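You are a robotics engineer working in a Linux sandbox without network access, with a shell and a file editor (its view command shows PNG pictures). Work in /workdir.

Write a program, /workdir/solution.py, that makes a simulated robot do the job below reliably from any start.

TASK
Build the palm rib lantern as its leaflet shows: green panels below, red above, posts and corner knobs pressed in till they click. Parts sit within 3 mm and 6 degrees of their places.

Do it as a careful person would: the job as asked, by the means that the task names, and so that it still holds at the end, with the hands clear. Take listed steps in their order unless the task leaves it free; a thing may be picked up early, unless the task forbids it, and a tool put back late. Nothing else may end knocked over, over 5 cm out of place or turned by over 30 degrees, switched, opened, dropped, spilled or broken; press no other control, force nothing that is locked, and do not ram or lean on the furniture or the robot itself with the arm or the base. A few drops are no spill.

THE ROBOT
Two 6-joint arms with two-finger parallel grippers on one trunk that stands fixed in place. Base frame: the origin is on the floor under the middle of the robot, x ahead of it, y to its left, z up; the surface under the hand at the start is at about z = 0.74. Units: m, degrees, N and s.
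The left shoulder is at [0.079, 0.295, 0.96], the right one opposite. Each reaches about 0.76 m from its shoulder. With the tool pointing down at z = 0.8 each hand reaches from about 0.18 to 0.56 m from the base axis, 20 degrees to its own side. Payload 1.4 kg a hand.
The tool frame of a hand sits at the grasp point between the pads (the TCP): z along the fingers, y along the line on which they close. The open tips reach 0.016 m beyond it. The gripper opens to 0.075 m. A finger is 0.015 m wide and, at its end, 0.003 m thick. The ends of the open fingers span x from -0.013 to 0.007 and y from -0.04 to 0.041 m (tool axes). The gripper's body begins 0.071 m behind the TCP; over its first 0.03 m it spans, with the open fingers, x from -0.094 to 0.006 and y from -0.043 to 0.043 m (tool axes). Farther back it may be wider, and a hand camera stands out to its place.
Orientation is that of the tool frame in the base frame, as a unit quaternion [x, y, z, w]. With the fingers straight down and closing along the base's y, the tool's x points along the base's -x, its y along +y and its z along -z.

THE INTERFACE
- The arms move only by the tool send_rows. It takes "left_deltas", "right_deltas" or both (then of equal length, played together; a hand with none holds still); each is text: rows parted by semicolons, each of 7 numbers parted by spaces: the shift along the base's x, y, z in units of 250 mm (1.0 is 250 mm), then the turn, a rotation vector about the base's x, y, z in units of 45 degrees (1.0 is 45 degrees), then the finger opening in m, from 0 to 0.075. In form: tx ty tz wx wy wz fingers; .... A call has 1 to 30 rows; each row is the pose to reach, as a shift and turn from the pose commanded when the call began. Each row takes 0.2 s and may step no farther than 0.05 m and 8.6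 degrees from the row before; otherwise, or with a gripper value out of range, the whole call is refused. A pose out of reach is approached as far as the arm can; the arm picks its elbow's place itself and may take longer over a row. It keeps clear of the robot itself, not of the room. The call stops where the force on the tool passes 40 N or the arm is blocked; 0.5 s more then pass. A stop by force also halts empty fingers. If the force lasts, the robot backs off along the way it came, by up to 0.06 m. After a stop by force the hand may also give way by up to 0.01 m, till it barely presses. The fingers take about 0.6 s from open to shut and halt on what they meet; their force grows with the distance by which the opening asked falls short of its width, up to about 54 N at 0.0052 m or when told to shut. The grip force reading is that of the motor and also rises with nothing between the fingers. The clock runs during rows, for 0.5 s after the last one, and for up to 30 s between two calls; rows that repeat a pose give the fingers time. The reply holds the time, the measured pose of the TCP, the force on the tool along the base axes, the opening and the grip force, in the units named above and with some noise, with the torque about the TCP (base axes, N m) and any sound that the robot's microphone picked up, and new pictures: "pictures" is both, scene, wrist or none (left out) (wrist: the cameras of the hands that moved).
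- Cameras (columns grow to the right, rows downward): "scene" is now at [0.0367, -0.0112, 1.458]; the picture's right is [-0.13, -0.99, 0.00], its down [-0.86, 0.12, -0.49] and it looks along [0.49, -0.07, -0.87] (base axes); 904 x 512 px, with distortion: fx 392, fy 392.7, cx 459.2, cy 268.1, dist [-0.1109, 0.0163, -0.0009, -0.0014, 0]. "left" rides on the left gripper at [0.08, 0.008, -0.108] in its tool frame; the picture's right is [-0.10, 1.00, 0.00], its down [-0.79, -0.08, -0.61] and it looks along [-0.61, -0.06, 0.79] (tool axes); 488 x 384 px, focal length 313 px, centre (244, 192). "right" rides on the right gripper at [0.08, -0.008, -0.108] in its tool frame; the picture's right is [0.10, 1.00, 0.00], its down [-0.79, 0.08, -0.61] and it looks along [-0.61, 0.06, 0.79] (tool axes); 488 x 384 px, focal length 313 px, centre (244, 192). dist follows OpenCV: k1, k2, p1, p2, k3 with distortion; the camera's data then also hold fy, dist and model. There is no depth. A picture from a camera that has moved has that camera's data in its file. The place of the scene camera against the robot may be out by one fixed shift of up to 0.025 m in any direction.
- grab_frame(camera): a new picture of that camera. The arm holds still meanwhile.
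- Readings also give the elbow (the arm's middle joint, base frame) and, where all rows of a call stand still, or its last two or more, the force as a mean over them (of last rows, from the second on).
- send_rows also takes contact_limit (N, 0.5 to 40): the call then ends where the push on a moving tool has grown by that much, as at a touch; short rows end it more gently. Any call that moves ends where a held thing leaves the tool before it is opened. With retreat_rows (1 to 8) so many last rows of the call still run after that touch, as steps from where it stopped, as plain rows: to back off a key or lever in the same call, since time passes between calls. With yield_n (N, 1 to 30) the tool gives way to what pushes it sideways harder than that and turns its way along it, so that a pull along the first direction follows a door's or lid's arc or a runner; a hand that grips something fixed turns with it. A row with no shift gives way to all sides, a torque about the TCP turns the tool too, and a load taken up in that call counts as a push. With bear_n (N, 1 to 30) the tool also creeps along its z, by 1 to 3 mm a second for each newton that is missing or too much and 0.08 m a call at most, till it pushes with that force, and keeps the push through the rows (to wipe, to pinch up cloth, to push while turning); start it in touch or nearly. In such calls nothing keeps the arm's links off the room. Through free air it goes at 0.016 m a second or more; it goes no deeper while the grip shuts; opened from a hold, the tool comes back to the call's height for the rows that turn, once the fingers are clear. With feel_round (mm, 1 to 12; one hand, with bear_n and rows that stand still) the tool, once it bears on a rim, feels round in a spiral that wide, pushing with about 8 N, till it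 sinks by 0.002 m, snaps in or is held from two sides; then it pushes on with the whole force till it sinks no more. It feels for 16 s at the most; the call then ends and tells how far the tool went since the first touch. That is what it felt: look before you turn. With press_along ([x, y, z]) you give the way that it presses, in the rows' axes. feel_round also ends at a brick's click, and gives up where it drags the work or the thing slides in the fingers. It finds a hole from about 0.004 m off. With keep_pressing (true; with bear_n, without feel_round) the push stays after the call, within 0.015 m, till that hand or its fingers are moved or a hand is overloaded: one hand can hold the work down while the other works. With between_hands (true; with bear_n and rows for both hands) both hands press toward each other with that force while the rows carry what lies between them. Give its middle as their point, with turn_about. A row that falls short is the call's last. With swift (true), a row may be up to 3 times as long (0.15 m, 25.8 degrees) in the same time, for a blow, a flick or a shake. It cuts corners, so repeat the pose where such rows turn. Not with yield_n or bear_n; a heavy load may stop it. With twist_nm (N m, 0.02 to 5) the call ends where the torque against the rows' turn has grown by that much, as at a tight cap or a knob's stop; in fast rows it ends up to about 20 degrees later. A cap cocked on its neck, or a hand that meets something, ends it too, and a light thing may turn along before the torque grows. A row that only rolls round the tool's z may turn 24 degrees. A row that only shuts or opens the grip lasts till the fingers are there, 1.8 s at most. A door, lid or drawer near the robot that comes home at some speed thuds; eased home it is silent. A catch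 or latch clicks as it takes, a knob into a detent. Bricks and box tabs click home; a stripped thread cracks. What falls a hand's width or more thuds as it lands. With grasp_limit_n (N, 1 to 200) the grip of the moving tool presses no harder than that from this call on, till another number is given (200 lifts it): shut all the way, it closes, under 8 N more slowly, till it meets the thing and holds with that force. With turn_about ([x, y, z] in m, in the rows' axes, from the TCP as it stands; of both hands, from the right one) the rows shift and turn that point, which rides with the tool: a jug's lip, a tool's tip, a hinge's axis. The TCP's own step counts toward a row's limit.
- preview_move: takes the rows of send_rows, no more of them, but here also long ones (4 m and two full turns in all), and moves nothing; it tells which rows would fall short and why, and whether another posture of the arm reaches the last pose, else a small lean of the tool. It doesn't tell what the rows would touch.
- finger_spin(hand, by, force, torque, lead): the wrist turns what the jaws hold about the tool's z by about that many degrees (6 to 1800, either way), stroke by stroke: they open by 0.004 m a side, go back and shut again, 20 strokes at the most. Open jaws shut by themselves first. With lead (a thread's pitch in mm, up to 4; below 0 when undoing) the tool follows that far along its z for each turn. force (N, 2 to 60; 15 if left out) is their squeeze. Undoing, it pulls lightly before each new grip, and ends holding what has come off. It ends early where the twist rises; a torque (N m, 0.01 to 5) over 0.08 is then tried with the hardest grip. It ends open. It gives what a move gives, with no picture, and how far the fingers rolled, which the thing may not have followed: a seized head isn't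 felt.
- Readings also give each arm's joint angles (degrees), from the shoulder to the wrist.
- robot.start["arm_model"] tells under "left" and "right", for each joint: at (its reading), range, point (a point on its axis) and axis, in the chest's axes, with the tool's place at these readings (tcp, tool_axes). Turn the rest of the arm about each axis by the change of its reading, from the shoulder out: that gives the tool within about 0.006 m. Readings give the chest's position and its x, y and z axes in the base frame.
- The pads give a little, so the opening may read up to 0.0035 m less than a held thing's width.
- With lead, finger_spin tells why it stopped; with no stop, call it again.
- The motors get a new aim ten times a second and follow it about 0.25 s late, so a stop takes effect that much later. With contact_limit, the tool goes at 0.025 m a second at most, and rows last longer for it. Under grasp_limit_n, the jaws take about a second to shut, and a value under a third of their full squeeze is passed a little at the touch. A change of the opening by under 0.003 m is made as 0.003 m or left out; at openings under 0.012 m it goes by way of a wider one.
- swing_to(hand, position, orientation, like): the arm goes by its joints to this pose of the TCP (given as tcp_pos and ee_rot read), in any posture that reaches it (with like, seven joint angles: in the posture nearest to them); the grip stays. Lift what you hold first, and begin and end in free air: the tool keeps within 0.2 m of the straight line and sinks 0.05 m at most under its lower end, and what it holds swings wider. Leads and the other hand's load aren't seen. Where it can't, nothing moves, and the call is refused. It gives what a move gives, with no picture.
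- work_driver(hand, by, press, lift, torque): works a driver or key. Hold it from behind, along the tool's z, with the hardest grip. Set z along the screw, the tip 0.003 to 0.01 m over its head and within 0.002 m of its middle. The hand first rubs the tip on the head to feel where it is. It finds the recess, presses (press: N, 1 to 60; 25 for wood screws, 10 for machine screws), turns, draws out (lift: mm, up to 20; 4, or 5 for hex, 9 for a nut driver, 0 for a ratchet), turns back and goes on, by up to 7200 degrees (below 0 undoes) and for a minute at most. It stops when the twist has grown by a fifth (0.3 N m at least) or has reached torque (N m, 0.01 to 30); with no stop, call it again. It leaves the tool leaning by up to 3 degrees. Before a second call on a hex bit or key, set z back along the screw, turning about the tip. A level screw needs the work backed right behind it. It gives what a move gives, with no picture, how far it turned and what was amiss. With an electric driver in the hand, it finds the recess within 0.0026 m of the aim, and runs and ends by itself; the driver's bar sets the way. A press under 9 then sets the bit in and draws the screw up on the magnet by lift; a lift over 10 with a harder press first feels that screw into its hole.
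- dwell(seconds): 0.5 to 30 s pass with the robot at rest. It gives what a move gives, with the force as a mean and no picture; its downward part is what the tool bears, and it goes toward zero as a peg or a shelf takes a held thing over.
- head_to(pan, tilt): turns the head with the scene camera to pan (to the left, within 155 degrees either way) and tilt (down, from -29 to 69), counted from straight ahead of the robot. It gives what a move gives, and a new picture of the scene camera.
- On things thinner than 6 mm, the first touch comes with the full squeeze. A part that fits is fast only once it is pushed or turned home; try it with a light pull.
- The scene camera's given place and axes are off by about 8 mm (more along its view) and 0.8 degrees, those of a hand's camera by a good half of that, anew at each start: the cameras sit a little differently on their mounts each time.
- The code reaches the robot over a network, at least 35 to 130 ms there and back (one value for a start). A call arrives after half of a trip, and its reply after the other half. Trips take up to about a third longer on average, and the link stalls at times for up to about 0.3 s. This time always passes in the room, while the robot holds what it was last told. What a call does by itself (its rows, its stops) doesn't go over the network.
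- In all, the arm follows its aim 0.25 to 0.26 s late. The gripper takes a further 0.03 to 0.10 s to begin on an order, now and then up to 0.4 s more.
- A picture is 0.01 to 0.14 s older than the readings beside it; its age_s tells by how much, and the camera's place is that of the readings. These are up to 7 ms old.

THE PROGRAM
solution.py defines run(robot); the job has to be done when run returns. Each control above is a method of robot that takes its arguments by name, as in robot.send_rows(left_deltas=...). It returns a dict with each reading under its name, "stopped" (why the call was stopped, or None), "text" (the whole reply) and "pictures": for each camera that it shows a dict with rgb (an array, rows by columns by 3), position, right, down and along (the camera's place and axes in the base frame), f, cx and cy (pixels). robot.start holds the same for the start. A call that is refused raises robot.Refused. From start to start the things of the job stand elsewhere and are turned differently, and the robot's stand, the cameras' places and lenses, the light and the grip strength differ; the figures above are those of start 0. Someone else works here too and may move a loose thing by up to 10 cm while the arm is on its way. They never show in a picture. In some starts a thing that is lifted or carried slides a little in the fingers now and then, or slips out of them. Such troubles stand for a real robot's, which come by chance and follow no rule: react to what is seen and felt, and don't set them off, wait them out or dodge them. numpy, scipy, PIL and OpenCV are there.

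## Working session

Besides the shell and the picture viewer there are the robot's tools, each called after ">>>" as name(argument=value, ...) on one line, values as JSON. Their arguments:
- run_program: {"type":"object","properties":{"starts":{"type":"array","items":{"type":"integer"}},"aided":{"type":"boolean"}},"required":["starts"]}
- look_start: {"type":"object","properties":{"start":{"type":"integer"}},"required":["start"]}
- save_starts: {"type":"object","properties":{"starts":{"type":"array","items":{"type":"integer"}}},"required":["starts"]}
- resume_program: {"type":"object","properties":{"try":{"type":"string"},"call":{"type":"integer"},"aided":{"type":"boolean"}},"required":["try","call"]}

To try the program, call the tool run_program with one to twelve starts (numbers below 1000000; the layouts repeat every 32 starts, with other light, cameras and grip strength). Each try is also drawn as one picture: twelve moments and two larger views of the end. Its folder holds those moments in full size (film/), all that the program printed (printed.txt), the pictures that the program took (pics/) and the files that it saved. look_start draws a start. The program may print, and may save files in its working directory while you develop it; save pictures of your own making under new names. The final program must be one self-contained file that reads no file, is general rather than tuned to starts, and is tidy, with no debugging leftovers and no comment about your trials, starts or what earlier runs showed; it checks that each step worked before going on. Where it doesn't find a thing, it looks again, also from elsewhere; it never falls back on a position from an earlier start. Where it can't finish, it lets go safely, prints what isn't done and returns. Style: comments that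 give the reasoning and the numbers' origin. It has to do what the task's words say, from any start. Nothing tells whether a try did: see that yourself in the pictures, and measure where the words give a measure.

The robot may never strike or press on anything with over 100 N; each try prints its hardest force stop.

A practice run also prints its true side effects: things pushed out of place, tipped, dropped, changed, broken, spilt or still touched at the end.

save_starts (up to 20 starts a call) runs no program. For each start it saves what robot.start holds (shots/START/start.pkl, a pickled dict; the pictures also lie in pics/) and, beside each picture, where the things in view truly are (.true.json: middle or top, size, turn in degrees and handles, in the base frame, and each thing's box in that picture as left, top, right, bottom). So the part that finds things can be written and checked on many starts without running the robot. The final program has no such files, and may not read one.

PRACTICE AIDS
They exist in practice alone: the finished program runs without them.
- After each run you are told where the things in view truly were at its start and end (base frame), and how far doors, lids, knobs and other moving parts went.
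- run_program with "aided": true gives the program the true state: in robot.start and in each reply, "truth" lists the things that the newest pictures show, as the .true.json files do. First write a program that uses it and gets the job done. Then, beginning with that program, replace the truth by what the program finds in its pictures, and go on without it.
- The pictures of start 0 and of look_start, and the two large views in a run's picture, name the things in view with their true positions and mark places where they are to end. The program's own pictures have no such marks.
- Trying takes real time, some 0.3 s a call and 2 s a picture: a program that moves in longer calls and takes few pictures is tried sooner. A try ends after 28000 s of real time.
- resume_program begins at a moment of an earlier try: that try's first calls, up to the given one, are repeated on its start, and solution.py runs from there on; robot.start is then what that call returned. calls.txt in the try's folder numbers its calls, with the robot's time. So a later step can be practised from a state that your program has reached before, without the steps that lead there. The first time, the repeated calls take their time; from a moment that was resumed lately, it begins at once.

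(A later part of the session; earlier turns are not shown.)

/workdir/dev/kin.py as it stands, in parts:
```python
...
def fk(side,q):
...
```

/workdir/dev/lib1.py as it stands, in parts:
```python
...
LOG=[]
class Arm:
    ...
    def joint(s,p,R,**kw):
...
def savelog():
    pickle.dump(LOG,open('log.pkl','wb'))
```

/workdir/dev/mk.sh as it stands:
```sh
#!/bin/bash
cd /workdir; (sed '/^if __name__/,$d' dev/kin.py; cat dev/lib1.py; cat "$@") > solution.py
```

>>> run_program(starts=[18])

```text
start 18: the program ran to its end; ended at 80 s after 76 calls; force stops 0; side effects: none; picture: runs/007_start18/film.png
truly, at the start (base frame, m): lantern base middle [0.366, -0.033, 0.752], turned -87.0 degrees; candle cup middle [0.491, 0.067, 0.751], turned -155.0 degrees; battery candle middle [0.393, -0.147, 0.771], turned -94.0 degrees; green woven panel middle [0.285, 0.269, 0.776], turned -90.0 degrees; green woven panel middle [0.335, 0.141, 0.776], turned -90.0 degrees; green woven panel middle [0.435, 0.269, 0.776], turned -90.0 degrees; green woven panel middle [0.385, 0.141, 0.776], turned -90.0 degrees; red woven panel middle [0.335, 0.269, 0.776], turned -90.0 degrees; red woven panel middle [0.285, 0.141, 0.776], turned -90.0 degrees; red woven panel middle [0.385, 0.269, 0.776], turned -90.0 degrees; red woven panel middle [0.435, 0.141, 0.776], turned -90.0 degrees; top frame middle [0.286, -0.494, 0.745], turned 75.0 degrees; lantern roof middle [0.283, -0.25, 0.765], turned 48.0 degrees; grooved post middle [0.45, -0.235, 0.829], turned -90.0 degrees; corner knob middle [0.47, -0.18, 0.752], turned 57.0 degrees; grooved post middle [0.45, -0.285, 0.829], turned -90.0 degrees
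truly, at the end (base frame, m): lantern base middle [0.366, -0.033, 0.752], turned -87.0 degrees; candle cup middle [0.491, 0.067, 0.751], turned -155.0 degrees; battery candle middle [0.393, -0.147, 0.771], turned -94.0 degrees; green woven panel middle [0.285, 0.269, 0.776], turned -90.0 degrees; green woven panel middle [0.335, 0.141, 0.776], turned -90.0 degrees; green woven panel middle [0.435, 0.269, 0.776], turned -90.0 degrees; green woven panel middle [0.385, 0.141, 0.776], turned -90.0 degrees; red woven panel middle [0.335, 0.269, 0.776], turned -90.0 degrees; red woven panel middle [0.285, 0.141, 0.776], turned -90.0 degrees; red woven panel middle [0.385, 0.269, 0.776], turned -90.0 degrees; red woven panel middle [0.435, 0.141, 0.776], turned -90.0 degrees; top frame middle [0.286, -0.494, 0.745], turned 75.0 degrees; lantern roof middle [0.283, -0.25, 0.765], turned 48.0 degrees; grooved post middle [0.45, -0.235, 0.829], turned -90.0 degrees; corner knob middle [0.47, -0.18, 0.752], turned 57.0 degrees; grooved post middle [0.45, -0.285, 0.829], turned -90.0 degrees
 -0.18 -0.07 -0.09] mm [-0.5  0.2 -0.4] [0.8, 0.3, -0.4]
int6 t 67.0 dq [ 0.04 -0.06  0.2  -0.15  0.02 -0.07] e [-0.26 -0.26 -0.1  -0.03 -0.09 -0.02] mm [-0.3 -0.  -0.5] [0.7, 0.1, 0.5]
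int0 t 68.5 dq [ 0.01  0.61 -0.02  0.59 -0.14  0.29] e [-0.01 -0.61  0.02 -0.59  0.14 -0.29] mm [-2.4 -0.9 -3.6] [-1.0, -0.3, -2.5]
int1 t 69.3 dq [-0.22  0.07 -0.17 -0.12 -0.14  0.12] e [ 0.21 -0.69  0.19 -0.46  0.28 -0.41] mm [ 1.6 -0.   0.3] [-4.5, -3.2, -3.1]
int2 t 70.1 dq [ 0.05 -0.12 -0.04 -0.11  0.01 -0.19] e [ 0.16 -0.57  0.23 -0.36  0.28 -0.23] mm [0.4 0.5 0.9] [-0.6, -0.1, -1.2]
int3 t 70.9 dq [ 0.03 -0.11 -0.07 -0.09  0.   -0.21] e [ 0.13 -0.45  0.3  -0.27  0.28 -0.02] mm [0.5 0.4 1. ] [1.5, 0.5, -0.1]
int4 t 71.7 dq [ 0.   -0.31  0.27 -0.18  0.12 -0.02] e [ 0.13 -0.15  0.03 -0.09  0.16 -0.  ] mm [-0.1 -0.5  0.7] [-2.6, -3.2, -1.5]
int5 t 72.4 dq [ 0.11 -0.35  0.3  -0.22  0.28 -0.04] e [ 0.02  0.2  -0.27  0.13 -0.12  0.03] mm [-0.2 -0.3  0.8] [-1.3, -1.0, -0.8]
int6 t 73.2 dq [ 0.05 -0.25  0.09 -0.01 -0.03 -0.07] e [-0.03  0.44 -0.36  0.14 -0.09  0.1 ] mm [-0.5  0.1  1.1] [-1.7, -0.6, -0.2]
int0 t 74.8 dq [-0.19 -0.56  0.71  0.18  0.21 -0.09] e [ 0.19  0.56 -0.71 -0.18 -0.21  0.09] mm [-2.  -3.8  0.3] [-1.8, -1.9, -0.2]
int1 t 75.5 dq [-0.15  0.56 -0.77  0.34  0.06 -0.04] e [ 0.34 -0.    0.05 -0.52 -0.27  0.13] mm [ 2.2  0.1 -0.1] [2.9, 1.1, 0.3]
int2 t 76.3 dq [ 0.15  0.52 -0.53  0.05  0.15  0.13] e [ 0.2  -0.53  0.58 -0.57 -0.42  0.  ] mm [ 1.3  1.7 -0.9] [0.9, 0.0, 0.2]
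int3 t 77.1 dq [ 0.15  0.2   0.13 -0.28  0.15  0.14] e [ 0.04 -0.72  0.45 -0.29 -0.57 -0.14] mm [ 0.1  0.9 -1.8] [2.3, 1.3, 0.3]
int4 t 77.9 dq [-0.16 -0.01  0.11 -0.21 -0.47 -0.13] e [ 0.2  -0.71  0.34 -0.08 -0.11 -0.01] mm [ 0.2  0.4 -0.4] [-4.2, -2.6, -1.6]
int5 t 78.7 dq [ 0.06 -0.45  0.42 -0.29 -0.1  -0.17] e [ 0.14 -0.27 -0.08  0.21 -0.01  0.16] mm [-0.8  0.1  0.9] [2.2, 1.2, 1.1]
int6 t 79.5 dq [ 0.08 -0.36  0.35 -0.2  -0.1   0.31] e [ 0.06  0.09 -0.43  0.41  0.09 -0.15] mm [-1.1  0.5  0.7] [-1.3, -0.5, -1.8]
{'stopped': None, 'text': 'every row is in reach', 'every row is in reach': '', 'pictures': {}}
{'stopped': None, 'text': 'right hand would fall short: row 2 (row 2: joint 4 at its end (1 is at the shoulder); short by 0.394 m and 0.0 degrees; no clear posture reaches the last pose from here)', 'right hand would fall short': 'row 2 (row 2: joint 4 at its end (1 is at the shoulder); short by 0.394 m and 0.0 degrees; no clear posture reaches the last pose from here)', 'pictures': {}}
```

```bash
cd /workdir; cat runs/007_start18/printed.txt | cut -c1-900
```

```text
arrive t 4.4 dq [-0.88 -0.09  0.07  0.24 -0.62 -0.71] e [ 0.88  0.09 -0.07 -0.24  0.62  0.71] mm [ 1.4 -4.4  0.3] [-5.4, -4.3, -2.4]
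dwell t 5.9 dq [-0.84 -0.15  0.08  0.19 -0.56 -0.68] e [ 0.84  0.15 -0.08 -0.19  0.56  0.68] mm [ 1.5 -4.2  0.6] [-0.9, -1.7, -0.3]
dwell t 7.5 dq [-0.85 -0.13  0.05  0.19 -0.56 -0.69] e [ 0.85  0.13 -0.05 -0.19  0.56  0.69] mm [ 1.6 -4.2  0.6] [-1.1, -1.0, -0.8]
dwell t 9.1 dq [-0.83 -0.11  0.01  0.22 -0.56 -0.67] e [ 0.83  0.11 -0.01 -0.22  0.56  0.67] mm [ 1.6 -4.1  0.7] [-2.1, -0.5, -0.1]
step 0.2 t 9.8 dq [-0.31  0.04 -0.16  0.25  0.03 -0.31] e [ 0.51  0.16 -0.04 -0.05  0.17  0.51] mm [ 1.  -2.1  0.5] [-0.2, -1.7, -0.5]
step 0.4 t 10.6 dq [-0.04  0.07 -0.11  0.24 -0.09 -0.14] e [ 0.44  0.33 -0.29  0.16  0.49  0.54] mm [-0.4 -0.4  0.1] [-0.3, -0.2, 0.2]
step 0.6 t 11.4 dq [ 0.24  0.46 -0.5   0.55  0.05  0.01] e [ 0.36  0.14 -0.1   0.05  0.55  0.59] mm [-1.   1.  -0.6] [2.0, 0.1, 0.6]
step 0.8 t 12.2 dq [ 0.48  0.58 -0.62  0.67  0.59  0.69] e [ 0.32  0.22 -0.19  0.14  0.21  0.11] mm [-1.2  1.5 -0.9] [-0.2, -0.8, -0.7]
step 1.0 t 13.0 dq [ 0.69  0.81 -0.78  0.71  0.56  0.79] e [ 0.31  0.19 -0.22  0.29  0.44  0.21] mm [-1.7  3.  -1.6] [-1.4, -2.3, -1.4]
step 1.2 t 13.7 dq [ 0.79  0.79 -0.77  0.73  0.58  0.89] e [ 0.41  0.41 -0.43  0.47  0.62  0.31] mm [-2.2  3.5 -1.5] [-0.7, -1.0, -0.4]
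step 1.4 t 14.5 dq [ 1.26  0.99 -0.94  1.08  1.35  1.21] e [ 0.14  0.41 -0.46  0.32  0.05  0.19] mm [-3.4  3.9 -2. ] [-2.1, -1.6, -0.7]
step 1.2 t 15.3 dq [ 1.22  0.92 -0.84  0.89  1.3   1.14] e [-0.02  0.28 -0.36  0.31 -0.1   0.06] mm [-3.  4. -2.] [0.5, 0.0, 1.0]
step 1.0 t 16.1 dq [ 1.12  0.92 -0.87  0.92  1.29  1.17] e [-0.12  0.08 -0.13  0.08 -0.29 -0.17] mm [-2.6  3.5 -1.9] [-0.4, -0.6, -0.4]
step 0.8 t 16.9 dq [ 0.96  0.95 -0.75  0.66  1.07  1.14] e [-0.16 -0.15 -0.05  0.14 -0.27 -0.34] mm [-1.9  3.5 -2.6] [1.2, 1.4, 1.2]
step 0.6 t 17.6 dq [ 0.85  0.94 -0.76  0.68  1.05  1.03] e [-0.25 -0.34  0.16 -0.07 -0.45 -0.43] mm [-1.5  2.9 -2.5] [0.2, 1.2, 0.1]
step 0.4 t 18.4 dq [ 0.53  0.99 -0.85  0.75  0.6   0.74] e [-0.13 -0.59  0.44 -0.35 -0.2  -0.34] mm [-0.9  2.1 -2.4] [-0.3, 0.5, -0.7]
step 0.2 t 19.2 dq [ 0.42  0.83 -0.69  0.58  0.5   0.29] e [-0.22 -0.63  0.49 -0.38 -0.3  -0.09] mm [-0.5  1.5 -2.1] [1.5, 1.1, 0.4]
step 0.0 t 20.0 dq [ 0.05  0.35 -0.15  0.25 -0.06  0.07] e [-0.05 -0.35  0.15 -0.25  0.06 -0.07] mm [-0.7  0.2 -1.5] [2.3, 1.9, 1.6]
step -0.2 t 20.8 dq [-0.12  0.31 -0.05  0.13  0.06 -0.12] e [-0.08 -0.51  0.25 -0.33 -0.26 -0.08] mm [ 0.3 -1.1 -1.7] [-0.7, 0.1, -0.9]
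step -0.4 t 21.5 dq [-0.11  0.33 -0.07  0.13  0.06 -0.11] e [-0.29 -0.73  0.47 -0.53 -0.46 -0.29] mm [ 0.3 -1.  -1.7] [0.3, 0.6, 1.2]
dwell t 24.1 dq [-0.13  0.33 -0.1   0.16  0.06 -0.13] e [-0.27 -0.73  0.5  -0.56 -0.46 -0.27] mm [ 0.4 -1.1 -1.6] [0.9, -0.3, 0.1]
big 3.0 t 24.9 dq [ 2.5   2.64 -2.64  2.69  2.58  2.54] e [ 0.5   0.36 -0.36  0.31  0.42  0.46] mm [-6.2  8.6 -4.7] [-2.9, -2.7, -1.1]
dwell t 26.5 dq [ 2.51  2.61 -2.63  2.64  2.48  2.44] e [ 0.49  0.39 -0.37  0.36  0.52  0.56] mm [-6.3  8.9 -4.6] [-1.2, -1.3, 0.1]
big 0.0 t 27.2 dq [ 0.01  0.8  -0.51  0.37  0.09  0.04] e [-0.01 -0.8   0.5  -0.37 -0.09 -0.04] mm [ 0.5  0.2 -2.7] [3.4, 2.1, 0.5]
dwell t 28.8 dq [ 0.05  0.83 -0.56  0.43  0.2   0.07] e [-0.05 -0.83  0.56 -0.43 -0.2  -0.07] mm [ 0.5  0.1 -2.7] [1.3, 1.0, 0.6]
big 3.0 t 29.6 dq [ 2.64  3.07 -3.3   3.14  2.75  2.68] e [ 0.36 -0.07  0.3  -0.14  0.25  0.32] mm [-5.8  9.6 -4.5] [-2.9, -2.9, -1.9]
dwell t 31.1 dq [ 2.76  3.06 -3.3   3.11  2.91  2.67] e [ 0.24 -0.06  0.3  -0.11  0.09  0.33] mm [-5.9  9.9 -4.4] [-1.9, -2.5, 0.1]
big 0.0 t 32.1 dq [-0.06  0.56 -0.37  0.37  0.13  0.07] e [ 0.06 -0.56  0.37 -0.37 -0.13 -0.07] mm [ 0.4 -0.6 -1.8] [-2.7, -1.3, -0.9]
dwell t 33.7 dq [-0.04  0.45 -0.25  0.25  0.19  0.09] e [ 0.04 -0.45  0.25 -0.25 -0.19 -0.09] mm [ 0.4 -0.6 -1.7] [-0.3, 0.7, -0.1]
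dither t 37.1 dq [-0.01 -0.1   0.33  0.02  0.28 -0.03] e [ 0.01  0.1  -0.33 -0.02 -0.28  0.03] mm [-0.7 -1.6 -0.8] [-1.6, -1.2, -1.5]
dither t 40.5 dq [-0.09  0.2  -0.18  0.33 -0.04 -0.08] e [ 0.09 -0.2   0.18 -0.33  0.04  0.08] mm [-0.2 -0.8 -0.4] [-0.4, -0.1, -0.9]
dither t 43.9 dq [-0.01  0.23 -0.25  0.33 -0.11  0.25] e [ 0.01 -0.23  0.25 -0.33  0.11 -0.25] mm [-0.5  0.2 -0.3] [-1.3, -0.9, -1.4]
dither t 47.2 dq [ 0.15  0.33 -0.24  0.31  0.11  0.26] e [-0.15 -0.33  0.24 -0.31 -0.11 -0.26] mm [-0.7  0.5 -1. ] [-1.9, 0.0, -0.6]
dither t 50.7 dq [ 0.03  0.37 -0.33  0.26  0.12 -0.21] e [-0.03 -0.37  0.33 -0.26 -0.12  0.21] mm [ 0.4 -0.1 -0.8] [-1.2, 0.2, -0.2]
dither t 54.1 dq [-0.2  -0.05 -0.07  0.15  0.11  0.01] e [ 0.2   0.05  0.07 -0.15 -0.11 -0.01] mm [ 0.7 -1.5  0.6] [-2.4, -2.0, -0.2]
int0 t 55.8 dq [-0.5   0.19 -0.34 -0.13 -0.03 -0.03] e [ 0.5  -0.19  0.34  0.13  0.03  0.03] mm [ 3.5 -1.4  0.3] [3.9, 2.7, 1.0]
int1 t 56.5 dq [ 0.15  0.24 -0.29  0.2   0.08 -0.08] e [ 0.34 -0.43  0.63 -0.07 -0.05  0.11] mm [-0.1  0.8 -0.2] [1.1, -0.1, 0.1]
int2 t 57.3 dq [ 0.06  0.04  0.22 -0.02  0.02 -0.17] e [ 0.28 -0.47  0.41 -0.05 -0.07  0.27] mm [-0.9 -0.4 -1.2] [1.5, 0.7, 0.8]
int3 t 58.1 dq [ 0.12  0.05  0.2   0.04  0.13 -0.11] e [ 0.16 -0.52  0.2  -0.09 -0.2   0.39] mm [-1.1 -0.4 -1.2] [-0.1, -0.1, -0.1]
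int4 t 58.9 dq [-0.08 -0.    0.12  0.09 -0.06  0.29] e [ 0.24 -0.52  0.08 -0.18 -0.14  0.1 ] mm [-0.6 -0.6 -0.5] [-3.3, -2.5, -2.6]
int5 t 59.7 dq [ 0.2   0.1  -0.14  0.19  0.11  0.19] e [ 0.05 -0.62  0.22 -0.37 -0.25 -0.09] mm [-0.8  0.8 -0. ] [0.3, 0.4, -0.2]
int6 t 60.5 dq [ 0.12  0.1  -0.14  0.19  0.1   0.12] e [-0.08 -0.72  0.36 -0.56 -0.35 -0.21] mm [-0.5  0.4 -0. ] [0.7, 0.1, -1.3]
int0 t 62.3 dq [ 0.17 -0.34  0.34 -0.    0.06  0.28] e [-0.17  0.34 -0.34  0.   -0.06 -0.28] mm [-1.8  0.1  0.6] [-4.5, -3.5, -2.0]
int1 t 63.1 dq [ 0.03  0.06 -0.24  0.07  0.09  0.13] e [-0.2   0.28 -0.1  -0.07 -0.15 -0.41] mm [0.6 0.5 0.7] [-1.7, -0.6, -1.6]
int2 t 63.9 dq [ 0.03  0.06 -0.24  0.07  0.09  0.13] e [-0.24  0.23  0.14 -0.14 -0.23 -0.54] mm [0.6 0.5 0.7] [-1.5, -0.9, -1.0]
int3 t 64.6 dq [-0.07  0.38 -0.33  0.29 -0.06 -0.4 ] e [-0.17 -0.16  0.47 -0.43 -0.17 -0.14] mm [ 0.4 -0.4 -0.9] [-0.8, -0.7, -0.4]
int4 t 65.4 dq [-0.03  0.23  0.19 -0.12 -0.13 -0.02] e [-0.13 -0.38  0.28 -0.31 -0.04 -0.13] mm [-0.4 -0.1 -2.2] [2.0, 1.1, 0.7]
int5 t 66.2 dq [ 0.09 -0.07  0.19 -0.13  0.03 -0.03] e [-0.22 -0.31  0.09 -0.18 -0.07 -0.09] mm [-0.5  0.2 -0.4] [0.8, 0.3, -0.4]
int6 t 67.0 dq [ 0.04 -0.06  0.2  -0.15  0.02 -0.07] e [-0.26 -0.26 -0.1  -0.03 -0.09 -0.02] mm [-0.3 -0.  -0.5] [0.7, 0.1, 0.5]
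int0 t 68.5 dq [ 0.01  0.61 -0.02  0.59 -0.14  0.29] e [-0.01 -0.61  0.02 -0.59  0.14 -0.29] mm [-2.4 -0.9 -3.6] [-1.0, -0.3, -2.5]
int1 t 69.3 dq [-0.22  0.07 -0.17 -0.12 -0.14  0.12] e [ 0.21 -0.69  0.19 -0.46  0.28 -0.41] mm [ 1.6 -0.   0.3] [-4.5, -3.2, -3.1]
int2 t 70.1 dq [ 0.05 -0.12 -0.04 -0.11  0.01 -0.19] e [ 0.16 -0.57  0.23 -0.36  0.28 -0.23] mm [0.4 0.5 0.9] [-0.6, -0.1, -1.2]
int3 t 70.9 dq [ 0.03 -0.11 -0.07 -0.09  0.   -0.21] e [ 0.13 -0.45  0.3  -0.27  0.28 -0.02] mm [0.5 0.4 1. ] [1.5, 0.5, -0.1]
int4 t 71.7 dq [ 0.   -0.31  0.27 -0.18  0.12 -0.02] e [ 0.13 -0.15  0.03 -0.09  0.16 -0.  ] mm [-0.1 -0.5  0.7] [-2.6, -3.2, -1.5]
int5 t 72.4 dq [ 0.11 -0.35  0.3  -0.22  0.28 -0.04] e [ 0.02  0.2  -0.27  0.13 -0.12  0.03] mm [-0.2 -0.3  0.8] [-1.3, -1.0, -0.8]
int6 t 73.2 dq [ 0.05 -0.25  0.09 -0.01 -0.03 -0.07] e [-0.03  0.44 -0.36  0.14 -0.09  0.1 ] mm [-0.5  0.1  1.1] [-1.7, -0.6, -0.2]
int0 t 74.8 dq [-0.19 -0.56  0.71  0.18  0.21 -0.09] e [ 0.19  0.56 -0.71 -0.18 -0.21  0.09] mm [-2.  -3.8  0.3] [-1.8, -1.9, -0.2]
int1 t 75.5 dq [-0.15  0.56 -0.77  0.34  0.06 -0.04] e [ 0.34 -0.    0.05 -0.52 -0.27  0.13] mm [ 2.2  0.1 -0.1] [2.9, 1.1, 0.3]
int2 t 76.3 dq [ 0.15  0.52 -0.53  0.05  0.15  0.13] e [ 0.2  -0.53  0.58 -0.57 -0.42  0.  ] mm [ 1.3  1.7 -0.9] [0.9, 0.0, 0.2]
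int3 t 77.1 dq [ 0.15  0.2   0.13 -0.28  0.15  0.14] e [ 0.04 -0.72  0.45 -0.29 -0.57 -0.14] mm [ 0.1  0.9 -1.8] [2.3, 1.3, 0.3]
int4 t 77.9 dq [-0.16 -0.01  0.11 -0.21 -0.47 -0.13] e [ 0.2  -0.71  0.34 -0.08 -0.11 -0.01] mm [ 0.2  0.4 -0.4] [-4.2, -2.6, -1.6]
int5 t 78.7 dq [ 0.06 -0.45  0.42 -0.29 -0.1  -0.17] e [ 0.14 -0.27 -0.08  0.21 -0.01  0.16] mm [-0.8  0.1  0.9] [2.2, 1.2, 1.1]
int6 t 79.5 dq [ 0.08 -0.36  0.35 -0.2  -0.1   0.31] e [ 0.06  0.09 -0.43  0.41  0.09 -0.15] mm [-1.1  0.5  0.7] [-1.3, -0.5, -1.8]
{'stopped': None, 'text': 'every row is in reach', 'every row is in reach': '', 'pictures': {}}
{'stopped': None, 'text': 'right hand would fall short: row 2 (row 2: joint 4 at its end (1 is at the shoulder); short by 0.394 m and 0.0 degrees; no clear posture reaches the last pose from here)', 'right hand would fall short': 'row 2 (row 2: joint 4 at its end (1 is at the shoulder); short by 0.394 m and 0.0 degrees; no clear posture reaches the last pose from here)', 'pictures': {}}
```

```bash
cd /workdir; cat > dev/e5.py <<'E'
def run(robot):
    import os
    L=Arm(robot,'left'); R=Arm(robot,'right')
    parkL=fk('left',[-60,-10,100,80,90,0]); parkR=fk('right',[-60,-10,100,80,90,0])
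    L.joint(*parkL); R.joint(*parkR)
    o=robot.head_to(pan=0,tilt=62); LOG.append(('head',0,0,0,o))
    savelog()
    if os.path.exists('/workdir/dev/kin.py'): print('cwd',os.getcwd())
E
dev/mk.sh dev/e5.py
```

```text
(no output)
```

>>> run_program(starts=[0,1,2,3,4,5,6,7,8,9,10,11], aided=true)

```text
start 0: the program ran to its end; ended at 7 s after 3 calls; force stops 0; side effects: none; picture: runs/008_start0/film.png
truly, at the start (base frame, m): lantern base middle [0.534, 0.07, 0.752], turned 92.0 degrees; candle cup middle [0.294, 0.237, 0.751], turned 137.0 degrees; battery candle middle [0.288, 0.161, 0.771], turned -117.0 degrees; green woven panel middle [0.385, 0.419, 0.776], turned -90.0 degrees; green woven panel middle [0.435, 0.291, 0.776], turned -90.0 degrees; green woven panel middle [0.535, 0.419, 0.776], turned -90.0 degrees; green woven panel middle [0.485, 0.291, 0.776], turned -90.0 degrees; red woven panel middle [0.435, 0.419, 0.776], turned -90.0 degrees; red woven panel middle [0.385, 0.291, 0.776], turned -90.0 degrees; red woven panel middle [0.485, 0.419, 0.776], turned -90.0 degrees; red woven panel middle [0.535, 0.291, 0.776], turned -90.0 degrees; top frame middle [0.416, -0.385, 0.745], turned -151.0 degrees; lantern roof middle [0.38, -0.051, 0.765], turned -97.0 degrees; grooved post middle [0.55, -0.085, 0.829], turned -90.0 degrees; corner knob middle [0.324, -0.148, 0.752], turned -127.0 degrees; grooved post middle [0.55, -0.135, 0.829], turned -90.0 degrees
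truly, at the end (base frame, m): lantern base middle [0.534, 0.07, 0.752], turned 92.0 degrees; candle cup middle [0.294, 0.237, 0.751], turned 137.0 degrees; battery candle middle [0.288, 0.161, 0.771], turned -117.0 degrees; green woven panel middle [0.385, 0.419, 0.776], turned -90.0 degrees; green woven panel middle [0.435, 0.291, 0.776], turned -90.0 degrees; green woven panel middle [0.535, 0.419, 0.776], turned -90.0 degrees; green woven panel middle [0.485, 0.291, 0.776], turned -90.0 degrees; red woven panel middle [0.435, 0.419, 0.776], turned -90.0 degrees; red woven panel middle [0.385, 0.291, 0.776], turned -90.0 degrees; red woven panel middle [0.485, 0.419, 0.776], turned -90.0 degrees; red woven panel middle [0.535, 0.291, 0.776], turned -90.0 degrees; top frame middle [0.416, -0.385, 0.745], turned -151.0 degrees; lantern roof middle [0.38, -0.051, 0.765], turned -97.0 degrees; grooved post middle [0.55, -0.085, 0.829], turned -90.0 degrees; corner knob middle [0.324, -0.148, 0.752], turned -127.0 degrees; grooved post middle [0.55, -0.135, 0.829], turned -90.0 degrees
cwd /workdir/runs/008_start0

start 1: the program ran to its end; ended at 7 s after 3 calls; force stops 0; side effects: none; picture: runs/008_start1/film.png
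truly, at the start (base frame, m): lantern base middle [0.471, -0.003, 0.752], turned 2.0 degrees; candle cup middle [0.6, -0.004, 0.751], turned -91.0 degrees; battery candle middle [0.6, 0.168, 0.771], turned -26.0 degrees; green woven panel middle [0.385, 0.369, 0.776], turned -90.0 degrees; green woven panel middle [0.435, 0.241, 0.776], turned -90.0 degrees; green woven panel middle [0.535, 0.369, 0.776], turned -90.0 degrees; green woven panel middle [0.485, 0.241, 0.776], turned -90.0 degrees; red woven panel middle [0.435, 0.369, 0.776], turned -90.0 degrees; red woven panel middle [0.385, 0.241, 0.776], turned -90.0 degrees; red woven panel middle [0.485, 0.369, 0.776], turned -90.0 degrees; red woven panel middle [0.535, 0.241, 0.776], turned -90.0 degrees; top frame middle [0.397, -0.415, 0.745], turned -146.0 degrees; lantern roof middle [0.312, -0.077, 0.765], turned -34.0 degrees; grooved post middle [0.55, -0.135, 0.829], turned -90.0 degrees; corner knob middle [0.328, 0.028, 0.752], turned -73.0 degrees; grooved post middle [0.55, -0.185, 0.829], turned -90.0 degrees
truly, at the end (base frame, m): lantern base middle [0.471, -0.003, 0.752], turned 2.0 degrees; candle cup middle [0.6, -0.004, 0.751], turned -91.0 degrees; battery candle middle [0.6, 0.168, 0.771], turned -26.0 degrees; green woven panel middle [0.385, 0.369, 0.776], turned -90.0 degrees; green woven panel middle [0.435, 0.241, 0.776], turned -90.0 degrees; green woven panel middle [0.535, 0.369, 0.776], turned -90.0 degrees; green woven panel middle [0.485, 0.241, 0.776], turned -90.0 degrees; red woven panel middle [0.435, 0.369, 0.776], turned -90.0 degrees; red woven panel middle [0.385, 0.241, 0.776], turned -90.0 degrees; red woven panel middle [0.485, 0.369, 0.776], turned -90.0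 degrees; red woven panel middle [0.535, 0.241, 0.776], turned -90.0 degrees; top frame middle [0.397, -0.415, 0.745], turned -146.0 degrees; lantern roof middle [0.312, -0.077, 0.765], turned -34.0 degrees; grooved post middle [0.55, -0.135, 0.829], turned -90.0 degrees; corner knob middle [0.328, 0.028, 0.752], turned -73.0 degrees; grooved post middle [0.55, -0.185, 0.829], turned -90.0 degrees
cwd /workdir/runs/008_start1

start 2: the program ran to its end; ended at 6 s after 3 calls; force stops 0; side effects: none; picture: runs/008_start2/film.png
truly, at the start (base frame, m): lantern base middle [0.561, 0.137, 0.752], turned -172.0 degrees; candle cup middle [0.381, 0.231, 0.751], turned 104.0 degrees; battery candle middle [0.517, -0.238, 0.771], turned 69.0 degrees; green woven panel middle [0.435, 0.419, 0.776], turned -90.0 degrees; green woven panel middle [0.485, 0.291, 0.776], turned -90.0 degrees; green woven panel middle [0.585, 0.419, 0.776], turned -90.0 degrees; green woven panel middle [0.535, 0.291, 0.776], turned -90.0 degrees; red woven panel middle [0.485, 0.419, 0.776], turned -90.0 degrees; red woven panel middle [0.435, 0.291, 0.776], turned -90.0 degrees; red woven panel middle [0.535, 0.419, 0.776], turned -90.0 degrees; red woven panel middle [0.585, 0.291, 0.776], turned -90.0 degrees; top frame middle [0.394, -0.188, 0.745], turned 174.0 degrees; lantern roof middle [0.57, -0.331, 0.765], turned -78.0 degrees; grooved post middle [0.6, -0.085, 0.829], turned -90.0 degrees; corner knob middle [0.513, -0.111, 0.752], turned 40.0 degrees; grooved post middle [0.6, -0.135, 0.829], turned -90.0 degrees
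truly, at the end (base frame, m): lantern base middle [0.561, 0.137, 0.752], turned -172.0 degrees; candle cup middle [0.381, 0.231, 0.751], turned 104.0 degrees; battery candle middle [0.517, -0.238, 0.771], turned 69.0 degrees; green woven panel middle [0.435, 0.419, 0.776], turned -90.0 degrees; green woven panel middle [0.485, 0.291, 0.776], turned -90.0 degrees; green woven panel middle [0.585, 0.419, 0.776], turned -90.0 degrees; green woven panel middle [0.535, 0.291, 0.776], turned -90.0 degrees; red woven panel middle [0.485, 0.419, 0.776], turned -90.0 degrees; red woven panel middle [0.435, 0.291, 0.776], turned -90.0 degrees; red woven panel middle [0.535, 0.419, 0.776], turned -90.0 degrees; red woven panel middle [0.585, 0.291, 0.776], turned -90.0 degrees; top frame middle [0.394, -0.188, 0.745], turned 174.0 degrees; lantern roof middle [0.57, -0.331, 0.765], turned -78.0 degrees; grooved post middle [0.6, -0.085, 0.829], turned -90.0 degrees; corner knob middle [0.513, -0.111, 0.752], turned 40.0 degrees; grooved post middle [0.6, -0.135, 0.829], turned -90.0 degrees
cwd /workdir/runs/008_start2

start 3: the program ran to its end; ended at 5 s after 3 calls; force stops 0; side effects: none; picture: runs/008_start3/film.png
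truly, at the start (base frame, m): lantern base middle [0.491, 0.181, 0.752], turned -90.0 degrees; candle cup middle [0.641, 0.194, 0.751], turned -81.0 degrees; battery candle middle [0.368, 0.188, 0.771], turned 141.0 degrees; green woven panel middle [0.435, 0.469, 0.776], turned -90.0 degrees; green woven panel middle [0.485, 0.341, 0.776], turned -90.0 degrees; green woven panel middle [0.585, 0.469, 0.776], turned -90.0 degrees; green woven panel middle [0.535, 0.341, 0.776], turned -90.0 degrees; red woven panel middle [0.485, 0.469, 0.776], turned -90.0 degrees; red woven panel middle [0.435, 0.341, 0.776], turned -90.0 degrees; red woven panel middle [0.535, 0.469, 0.776], turned -90.0 degrees; red woven panel middle [0.585, 0.341, 0.776], turned -90.0 degrees; top frame middle [0.385, -0.206, 0.745], turned -77.0 degrees; lantern roof middle [0.371, -0.036, 0.765], turned -82.0 degrees; grooved post middle [0.6, -0.035, 0.829], turned -90.0 degrees; corner knob middle [0.549, -0.028, 0.752], turned 155.0 degrees; grooved post middle [0.6, -0.085, 0.829], turned -90.0 degrees
truly, at the end (base frame, m): lantern base middle [0.491, 0.181, 0.752], turned -90.0 degrees; candle cup middle [0.641, 0.194, 0.751], turned -81.0 degrees; battery candle middle [0.368, 0.188, 0.771], turned 141.0 degrees; green woven panel middle [0.435, 0.469, 0.776], turned -90.0 degrees; green woven panel middle [0.485, 0.341, 0.776], turned -90.0 degrees; green woven panel middle [0.585, 0.469, 0.776], turned -90.0 degrees; green woven panel middle [0.535, 0.341, 0.776], turned -90.0 degrees; red woven panel middle [0.485, 0.469, 0.776], turned -90.0 degrees; red woven panel middle [0.435, 0.341, 0.776], turned -90.0 degrees; red woven panel middle [0.535, 0.469, 0.776], turned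 -90.0 degrees; red woven panel middle [0.585, 0.341, 0.776], turned -90.0 degrees; top frame middle [0.385, -0.206, 0.745], turned -77.0 degrees; lantern roof middle [0.371, -0.036, 0.765], turned -82.0 degrees; grooved post middle [0.6, -0.035, 0.829], turned -90.0 degrees; corner knob middle [0.549, -0.028, 0.752], turned 155.0 degrees; grooved post middle [0.6, -0.085, 0.829], turned -90.0 degrees
cwd /workdir/runs/008_start3

start 4: the program ran to its end; ended at 6 s after 3 calls; force stops 0; side effects: none; picture: runs/008_start4/film.png
truly, at the start (base frame, m): lantern base middle [0.569, 0.162, 0.752], turned -109.0 degrees; candle cup middle [0.353, 0.392, 0.751], turned 122.0 degrees; battery candle middle [0.362, 0.318, 0.771], turned -32.0 degrees; green woven panel middle [0.435, 0.469, 0.776], turned -90.0 degrees; green woven panel middle [0.485, 0.341, 0.776], turned -90.0 degrees; green woven panel middle [0.585, 0.469, 0.776], turned -90.0 degrees; green woven panel middle [0.535, 0.341, 0.776], turned -90.0 degrees; red woven panel middle [0.485, 0.469, 0.776], turned -90.0 degrees; red woven panel middle [0.435, 0.341, 0.776], turned -90.0 degrees; red woven panel middle [0.535, 0.469, 0.776], turned -90.0 degrees; red woven panel middle [0.585, 0.341, 0.776], turned -90.0 degrees; top frame middle [0.426, -0.299, 0.745], turned 20.0 degrees; lantern roof middle [0.383, 0.113, 0.765], turned 137.0 degrees; grooved post middle [0.6, -0.035, 0.829], turned -90.0 degrees; corner knob middle [0.31, -0.037, 0.752], turned 113.0 degrees; grooved post middle [0.6, -0.085, 0.829], turned -90.0 degrees
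truly, at the end (base frame, m): lantern base middle [0.569, 0.162, 0.752], turned -109.0 degrees; candle cup middle [0.353, 0.392, 0.751], turned 122.0 degrees; battery candle middle [0.362, 0.318, 0.771], turned -32.0 degrees; green woven panel middle [0.435, 0.469, 0.776], turned -90.0 degrees; green woven panel middle [0.485, 0.341, 0.776], turned -90.0 degrees; green woven panel middle [0.585, 0.469, 0.776], turned -90.0 degrees; green woven panel middle [0.535, 0.341, 0.776], turned -90.0 degrees; red woven panel middle [0.485, 0.469, 0.776], turned -90.0 degrees; red woven panel middle [0.435, 0.341, 0.776], turned -90.0 degrees; red woven panel middle [0.535, 0.469, 0.776], turned -90.0 degrees; red woven panel middle [0.585, 0.341, 0.776], turned -90.0 degrees; top frame middle [0.426, -0.299, 0.745], turned 20.0 degrees; lantern roof middle [0.383, 0.113, 0.765], turned 137.0 degrees; grooved post middle [0.6, -0.035, 0.829], turned -90.0 degrees; corner knob middle [0.31, -0.037, 0.752], turned 113.0 degrees; grooved post middle [0.6, -0.085, 0.829], turned -90.0 degrees
cwd /workdir/runs/008_start4

start 5: the program ran to its end; ended at 7 s after 3 calls; force stops 0; side effects: none; picture: runs/008_start5/film.png
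truly, at the start (base frame, m): lantern base middle [0.447, -0.006, 0.752], turned -89.0 degrees; candle cup middle [0.237, 0.328, 0.751], turned 85.0 degrees; battery candle middle [0.419, -0.12, 0.771], turned -2.0 degrees; green woven panel middle [0.335, 0.319, 0.776], turned -90.0 degrees; green woven panel middle [0.385, 0.191, 0.776], turned -90.0 degrees; green woven panel middle [0.485, 0.319, 0.776], turned -90.0 degrees; green woven panel middle [0.435, 0.191, 0.776], turned -90.0 degrees; red woven panel middle [0.385, 0.319, 0.776], turned -90.0 degrees; red woven panel middle [0.335, 0.191, 0.776], turned -90.0 degrees; red woven panel middle [0.435, 0.319, 0.776], turned -90.0 degrees; red woven panel middle [0.485, 0.191, 0.776], turned -90.0 degrees; top frame middle [0.318, -0.424, 0.745], turned 17.0 degrees; lantern roof middle [0.283, -0.066, 0.765], turned -44.0 degrees; grooved post middle [0.5, -0.185, 0.829], turned -90.0 degrees; corner knob middle [0.541, -0.456, 0.752], turned -150.0 degrees; grooved post middle [0.5, -0.235, 0.829], turned -90.0 degrees
truly, at the end (base frame, m): lantern base middle [0.447, -0.006, 0.752], turned -89.0 degrees; candle cup middle [0.237, 0.328, 0.751], turned 85.0 degrees; battery candle middle [0.419, -0.12, 0.771], turned -2.0 degrees; green woven panel middle [0.335, 0.319, 0.776], turned -90.0 degrees; green woven panel middle [0.385, 0.191, 0.776], turned -90.0 degrees; green woven panel middle [0.485, 0.319, 0.776], turned -90.0 degrees; green woven panel middle [0.435, 0.191, 0.776], turned -90.0 degrees; red woven panel middle [0.385, 0.319, 0.776], turned -90.0 degrees; red woven panel middle [0.335, 0.191, 0.776], turned -90.0 degrees; red woven panel middle [0.435, 0.319, 0.776], turned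 -90.0 degrees; red woven panel middle [0.485, 0.191, 0.776], turned -90.0 degrees; top frame middle [0.318, -0.424, 0.745], turned 17.0 degrees; lantern roof middle [0.283, -0.066, 0.765], turned -44.0 degrees; grooved post middle [0.5, -0.185, 0.829], turned -90.0 degrees; corner knob middle [0.541, -0.456, 0.752], turned -150.0 degrees; grooved post middle [0.5, -0.235, 0.829], turned -90.0 degrees
cwd /workdir/runs/008_start5

start 6: the program ran to its end; ended at 6 s after 3 calls; force stops 0; side effects: none; picture: runs/008_start6/film.png
truly, at the start (base frame, m): lantern base middle [0.54, -0.062, 0.752], turned -90.0 degrees; candle cup middle [0.326, -0.018, 0.751], turned 0.0 degrees; battery candle middle [0.263, -0.013, 0.771], turned -114.0 degrees; green woven panel middle [0.385, 0.269, 0.776], turned -90.0 degrees; green woven panel middle [0.435, 0.141, 0.776], turned -90.0 degrees; green woven panel middle [0.535, 0.269, 0.776], turned -90.0 degrees; green woven panel middle [0.485, 0.141, 0.776], turned -90.0 degrees; red woven panel middle [0.435, 0.269, 0.776], turned -90.0 degrees; red woven panel middle [0.385, 0.141, 0.776], turned -90.0 degrees; red woven panel middle [0.485, 0.269, 0.776], turned -90.0 degrees; red woven panel middle [0.535, 0.141, 0.776], turned -90.0 degrees; top frame middle [0.37, -0.398, 0.745], turned 123.0 degrees; lantern roof middle [0.319, -0.175, 0.765], turned -112.0 degrees; grooved post middle [0.55, -0.235, 0.829], turned -90.0 degrees; corner knob middle [0.444, 0.053, 0.752], turned 60.0 degrees; grooved post middle [0.55, -0.285, 0.829], turned -90.0 degrees
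truly, at the end (base frame, m): lantern base middle [0.54, -0.062, 0.752], turned -90.0 degrees; candle cup middle [0.326, -0.018, 0.751], turned 0.0 degrees; battery candle middle [0.263, -0.013, 0.771], turned -114.0 degrees; green woven panel middle [0.385, 0.269, 0.776], turned -90.0 degrees; green woven panel middle [0.435, 0.141, 0.776], turned -90.0 degrees; green woven panel middle [0.535, 0.269, 0.776], turned -90.0 degrees; green woven panel middle [0.485, 0.141, 0.776], turned -90.0 degrees; red woven panel middle [0.435, 0.269, 0.776], turned -90.0 degrees; red woven panel middle [0.385, 0.141, 0.776], turned -90.0 degrees; red woven panel middle [0.485, 0.269, 0.776], turned -90.0 degrees; red woven panel middle [0.535, 0.141, 0.776], turned -90.0 degrees; top frame middle [0.37, -0.398, 0.745], turned 123.0 degrees; lantern roof middle [0.319, -0.175, 0.765], turned -112.0 degrees; grooved post middle [0.55, -0.235, 0.829], turned -90.0 degrees; corner knob middle [0.444, 0.053, 0.752], turned 60.0 degrees; grooved post middle [0.55, -0.285, 0.829], turned -90.0 degrees
cwd /workdir/runs/008_start6

start 7: the program ran to its end; ended at 6 s after 3 calls; force stops 0; side effects: none; picture: runs/008_start7/film.png
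truly, at the start (base frame, m): lantern base middle [0.383, -0.038, 0.752], turned -92.0 degrees; candle cup middle [0.262, 0.158, 0.751], turned 30.0 degrees; battery candle middle [0.307, -0.155, 0.771], turned -33.0 degrees; green woven panel middle [0.335, 0.269, 0.776], turned -90.0 degrees; green woven panel middle [0.385, 0.141, 0.776], turned -90.0 degrees; green woven panel middle [0.485, 0.269, 0.776], turned -90.0 degrees; green woven panel middle [0.435, 0.141, 0.776], turned -90.0 degrees; red woven panel middle [0.385, 0.269, 0.776], turned -90.0 degrees; red woven panel middle [0.335, 0.141, 0.776], turned -90.0 degrees; red woven panel middle [0.435, 0.269, 0.776], turned -90.0 degrees; red woven panel middle [0.485, 0.141, 0.776], turned -90.0 degrees; top frame middle [0.36, -0.468, 0.745], turned -81.0 degrees; lantern roof middle [0.381, -0.288, 0.765], turned -22.0 degrees; grooved post middle [0.5, -0.235, 0.829], turned -90.0 degrees; corner knob middle [0.528, 0.098, 0.752], turned -138.0 degrees; grooved post middle [0.5, -0.285, 0.829], turned -90.0 degrees
truly, at the end (base frame, m): lantern base middle [0.383, -0.038, 0.752], turned -92.0 degrees; candle cup middle [0.262, 0.158, 0.751], turned 30.0 degrees; battery candle middle [0.307, -0.155, 0.771], turned -33.0 degrees; green woven panel middle [0.335, 0.269, 0.776], turned -90.0 degrees; green woven panel middle [0.385, 0.141, 0.776], turned -90.0 degrees; green woven panel middle [0.485, 0.269, 0.776], turned -90.0 degrees; green woven panel middle [0.435, 0.141, 0.776], turned -90.0 degrees; red woven panel middle [0.385, 0.269, 0.776], turned -90.0 degrees; red woven panel middle [0.335, 0.141, 0.776], turned -90.0 degrees; red woven panel middle [0.435, 0.269, 0.776], turned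 -90.0 degrees; red woven panel middle [0.485, 0.141, 0.776], turned -90.0 degrees; top frame middle [0.36, -0.468, 0.745], turned -81.0 degrees; lantern roof middle [0.381, -0.288, 0.765], turned -22.0 degrees; grooved post middle [0.5, -0.235, 0.829], turned -90.0 degrees; corner knob middle [0.528, 0.098, 0.752], turned -138.0 degrees; grooved post middle [0.5, -0.285, 0.829], turned -90.0 degrees
cwd /workdir/runs/008_start7

start 8: the program ran to its end; ended at 6 s after 3 calls; force stops 0; side effects: none; picture: runs/008_start8/film.png
truly, at the start (base frame, m): lantern base middle [0.518, 0.055, 0.752], turned 101.0 degrees; candle cup middle [0.373, 0.199, 0.751], turned 166.0 degrees; battery candle middle [0.636, -0.077, 0.771], turned 179.0 degrees; green woven panel middle [0.435, 0.369, 0.776], turned -90.0 degrees; green woven panel middle [0.485, 0.241, 0.776], turned -90.0 degrees; green woven panel middle [0.585, 0.369, 0.776], turned -90.0 degrees; green woven panel middle [0.535, 0.241, 0.776], turned -90.0 degrees; red woven panel middle [0.485, 0.369, 0.776], turned -90.0 degrees; red woven panel middle [0.435, 0.241, 0.776], turned -90.0 degrees; red woven panel middle [0.535, 0.369, 0.776], turned -90.0 degrees; red woven panel middle [0.585, 0.241, 0.776], turned -90.0 degrees; top frame middle [0.366, -0.368, 0.745], turned -173.0 degrees; lantern roof middle [0.412, -0.171, 0.765], turned -163.0 degrees; grooved post middle [0.6, -0.135, 0.829], turned -90.0 degrees; corner knob middle [0.655, -0.008, 0.752], turned 19.0 degrees; grooved post middle [0.6, -0.185, 0.829], turned -90.0 degrees
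truly, at the end (base frame, m): lantern base middle [0.518, 0.055, 0.752], turned 101.0 degrees; candle cup middle [0.373, 0.199, 0.751], turned 166.0 degrees; battery candle middle [0.636, -0.077, 0.771], turned 179.0 degrees; green woven panel middle [0.435, 0.369, 0.776], turned -90.0 degrees; green woven panel middle [0.485, 0.241, 0.776], turned -90.0 degrees; green woven panel middle [0.585, 0.369, 0.776], turned -90.0 degrees; green woven panel middle [0.535, 0.241, 0.776], turned -90.0 degrees; red woven panel middle [0.485, 0.369, 0.776], turned -90.0 degrees; red woven panel middle [0.435, 0.241, 0.776], turned -90.0 degrees; red woven panel middle [0.535, 0.369, 0.776], turned -90.0 degrees; red woven panel middle [0.585, 0.241, 0.776], turned -90.0 degrees; top frame middle [0.366, -0.368, 0.745], turned -173.0 degrees; lantern roof middle [0.412, -0.171, 0.765], turned -163.0 degrees; grooved post middle [0.6, -0.135, 0.829], turned -90.0 degrees; corner knob middle [0.655, -0.008, 0.752], turned 19.0 degrees; grooved post middle [0.6, -0.185, 0.829], turned -90.0 degrees
cwd /workdir/runs/008_start8

start 9: the program ran to its end; ended at 7 s after 3 calls; force stops 0; side effects: none; picture: runs/008_start9/film.png
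truly, at the start (base frame, m): lantern base middle [0.521, 0.059, 0.752], turned 29.0 degrees; candle cup middle [0.323, 0.332, 0.751], turned 117.0 degrees; battery candle middle [0.326, 0.206, 0.771], turned 137.0 degrees; green woven panel middle [0.385, 0.369, 0.776], turned -90.0 degrees; green woven panel middle [0.435, 0.241, 0.776], turned -90.0 degrees; green woven panel middle [0.535, 0.369, 0.776], turned -90.0 degrees; green woven panel middle [0.485, 0.241, 0.776], turned -90.0 degrees; red woven panel middle [0.435, 0.369, 0.776], turned -90.0 degrees; red woven panel middle [0.385, 0.241, 0.776], turned -90.0 degrees; red woven panel middle [0.485, 0.369, 0.776], turned -90.0 degrees; red woven panel middle [0.535, 0.241, 0.776], turned -90.0 degrees; top frame middle [0.439, -0.288, 0.745], turned -82.0 degrees; lantern roof middle [0.33, -0.043, 0.765], turned 64.0 degrees; grooved post middle [0.55, -0.135, 0.829], turned -90.0 degrees; corner knob middle [0.357, 0.124, 0.752], turned -119.0 degrees; grooved post middle [0.55, -0.185, 0.829], turned -90.0 degrees
truly, at the end (base frame, m): lantern base middle [0.521, 0.059, 0.752], turned 29.0 degrees; candle cup middle [0.323, 0.332, 0.751], turned 117.0 degrees; battery candle middle [0.326, 0.206, 0.771], turned 137.0 degrees; green woven panel middle [0.385, 0.369, 0.776], turned -90.0 degrees; green woven panel middle [0.435, 0.241, 0.776], turned -90.0 degrees; green woven panel middle [0.535, 0.369, 0.776], turned -90.0 degrees; green woven panel middle [0.485, 0.241, 0.776], turned -90.0 degrees; red woven panel middle [0.435, 0.369, 0.776], turned -90.0 degrees; red woven panel middle [0.385, 0.241, 0.776], turned -90.0 degrees; red woven panel middle [0.485, 0.369, 0.776], turned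 -90.0 degrees; red woven panel middle [0.535, 0.241, 0.776], turned -90.0 degrees; top frame middle [0.439, -0.288, 0.745], turned -82.0 degrees; lantern roof middle [0.33, -0.043, 0.765], turned 64.0 degrees; grooved post middle [0.55, -0.135, 0.829], turned -90.0 degrees; corner knob middle [0.357, 0.124, 0.752], turned -119.0 degrees; grooved post middle [0.55, -0.185, 0.829], turned -90.0 degrees
cwd /workdir/runs/008_start9

start 10: the program ran to its end; ended at 6 s after 3 calls; force stops 0; side effects: none; picture: runs/008_start10/film.png
truly, at the start (base frame, m): lantern base middle [0.492, 0.179, 0.752], turned 179.0 degrees; candle cup middle [0.269, 0.41, 0.751], turned 180.0 degrees; battery candle middle [0.247, 0.249, 0.771], turned 157.0 degrees; green woven panel middle [0.335, 0.469, 0.776], turned -90.0 degrees; green woven panel middle [0.385, 0.341, 0.776], turned -90.0 degrees; green woven panel middle [0.485, 0.469, 0.776], turned -90.0 degrees; green woven panel middle [0.435, 0.341, 0.776], turned -90.0 degrees; red woven panel middle [0.385, 0.469, 0.776], turned -90.0 degrees; red woven panel middle [0.335, 0.341, 0.776], turned -90.0 degrees; red woven panel middle [0.435, 0.469, 0.776], turned -90.0 degrees; red woven panel middle [0.485, 0.341, 0.776], turned -90.0 degrees; top frame middle [0.328, -0.228, 0.745], turned 170.0 degrees; lantern roof middle [0.4, 0.014, 0.765], turned -116.0 degrees; grooved post middle [0.5, -0.035, 0.829], turned -90.0 degrees; corner knob middle [0.339, 0.169, 0.752], turned 153.0 degrees; grooved post middle [0.5, -0.085, 0.829], turned -90.0 degrees
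truly, at the end (base frame, m): lantern base middle [0.492, 0.179, 0.752], turned 179.0 degrees; candle cup middle [0.269, 0.41, 0.751], turned 180.0 degrees; battery candle middle [0.247, 0.249, 0.771], turned 157.0 degrees; green woven panel middle [0.335, 0.469, 0.776], turned -90.0 degrees; green woven panel middle [0.385, 0.341, 0.776], turned -90.0 degrees; green woven panel middle [0.485, 0.469, 0.776], turned -90.0 degrees; green woven panel middle [0.435, 0.341, 0.776], turned -90.0 degrees; red woven panel middle [0.385, 0.469, 0.776], turned -90.0 degrees; red woven panel middle [0.335, 0.341, 0.776], turned -90.0 degrees; red woven panel middle [0.435, 0.469, 0.776], turned -90.0 degrees; red woven panel middle [0.485, 0.341, 0.776], turned -90.0 degrees; top frame middle [0.328, -0.228, 0.745], turned 170.0 degrees; lantern roof middle [0.4, 0.014, 0.765], turned -116.0 degrees; grooved post middle [0.5, -0.035, 0.829], turned -90.0 degrees; corner knob middle [0.339, 0.169, 0.752], turned 153.0 degrees; grooved post middle [0.5, -0.085, 0.829], turned -90.0 degrees
cwd /workdir/runs/008_start10

start 11: the program ran to its end; ended at 6 s after 3 calls; force stops 0; side effects: none; picture: runs/008_start11/film.png
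truly, at the start (base frame, m): lantern base middle [0.504, 0.01, 0.752], turned 18.0 degrees; candle cup middle [0.413, -0.177, 0.751], turned -12.0 degrees; battery candle middle [0.351, 0.104, 0.771], turned -91.0 degrees; green woven panel middle [0.385, 0.369, 0.776], turned -90.0 degrees; green woven panel middle [0.435, 0.241, 0.776], turned -90.0 degrees; green woven panel middle [0.535, 0.369, 0.776], turned -90.0 degrees; green woven panel middle [0.485, 0.241, 0.776], turned -90.0 degrees; red woven panel middle [0.435, 0.369, 0.776], turned -90.0 degrees; red woven panel middle [0.385, 0.241, 0.776], turned -90.0 degrees; red woven panel middle [0.485, 0.369, 0.776], turned -90.0 degrees; red woven panel middle [0.535, 0.241, 0.776], turned -90.0 degrees; top frame middle [0.365, -0.351, 0.745], turned 32.0 degrees; lantern roof middle [0.334, -0.063, 0.765], turned -106.0 degrees; grooved post middle [0.55, -0.135, 0.829], turned -90.0 degrees; corner knob middle [0.582, 0.169, 0.752], turned -50.0 degrees; grooved post middle [0.55, -0.185, 0.829], turned -90.0 degrees
truly, at the end (base frame, m): lantern base middle [0.504, 0.01, 0.752], turned 18.0 degrees; candle cup middle [0.413, -0.177, 0.751], turned -12.0 degrees; battery candle middle [0.351, 0.104, 0.771], turned -91.0 degrees; green woven panel middle [0.385, 0.369, 0.776], turned -90.0 degrees; green woven panel middle [0.435, 0.241, 0.776], turned -90.0 degrees; green woven panel middle [0.535, 0.369, 0.776], turned -90.0 degrees; green woven panel middle [0.485, 0.241, 0.776], turned -90.0 degrees; red woven panel middle [0.435, 0.369, 0.776], turned -90.0 degrees; red woven panel middle [0.385, 0.241, 0.776], turned -90.0 degrees; red woven panel middle [0.485, 0.369, 0.776], turned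 -90.0 degrees; red woven panel middle [0.535, 0.241, 0.776], turned -90.0 degrees; top frame middle [0.365, -0.351, 0.745], turned 32.0 degrees; lantern roof middle [0.334, -0.063, 0.765], turned -106.0 degrees; grooved post middle [0.55, -0.135, 0.829], turned -90.0 degrees; corner knob middle [0.582, 0.169, 0.752], turned -50.0 degrees; grooved post middle [0.55, -0.185, 0.829], turned -90.0 degrees
cwd /workdir/runs/008_start11
```

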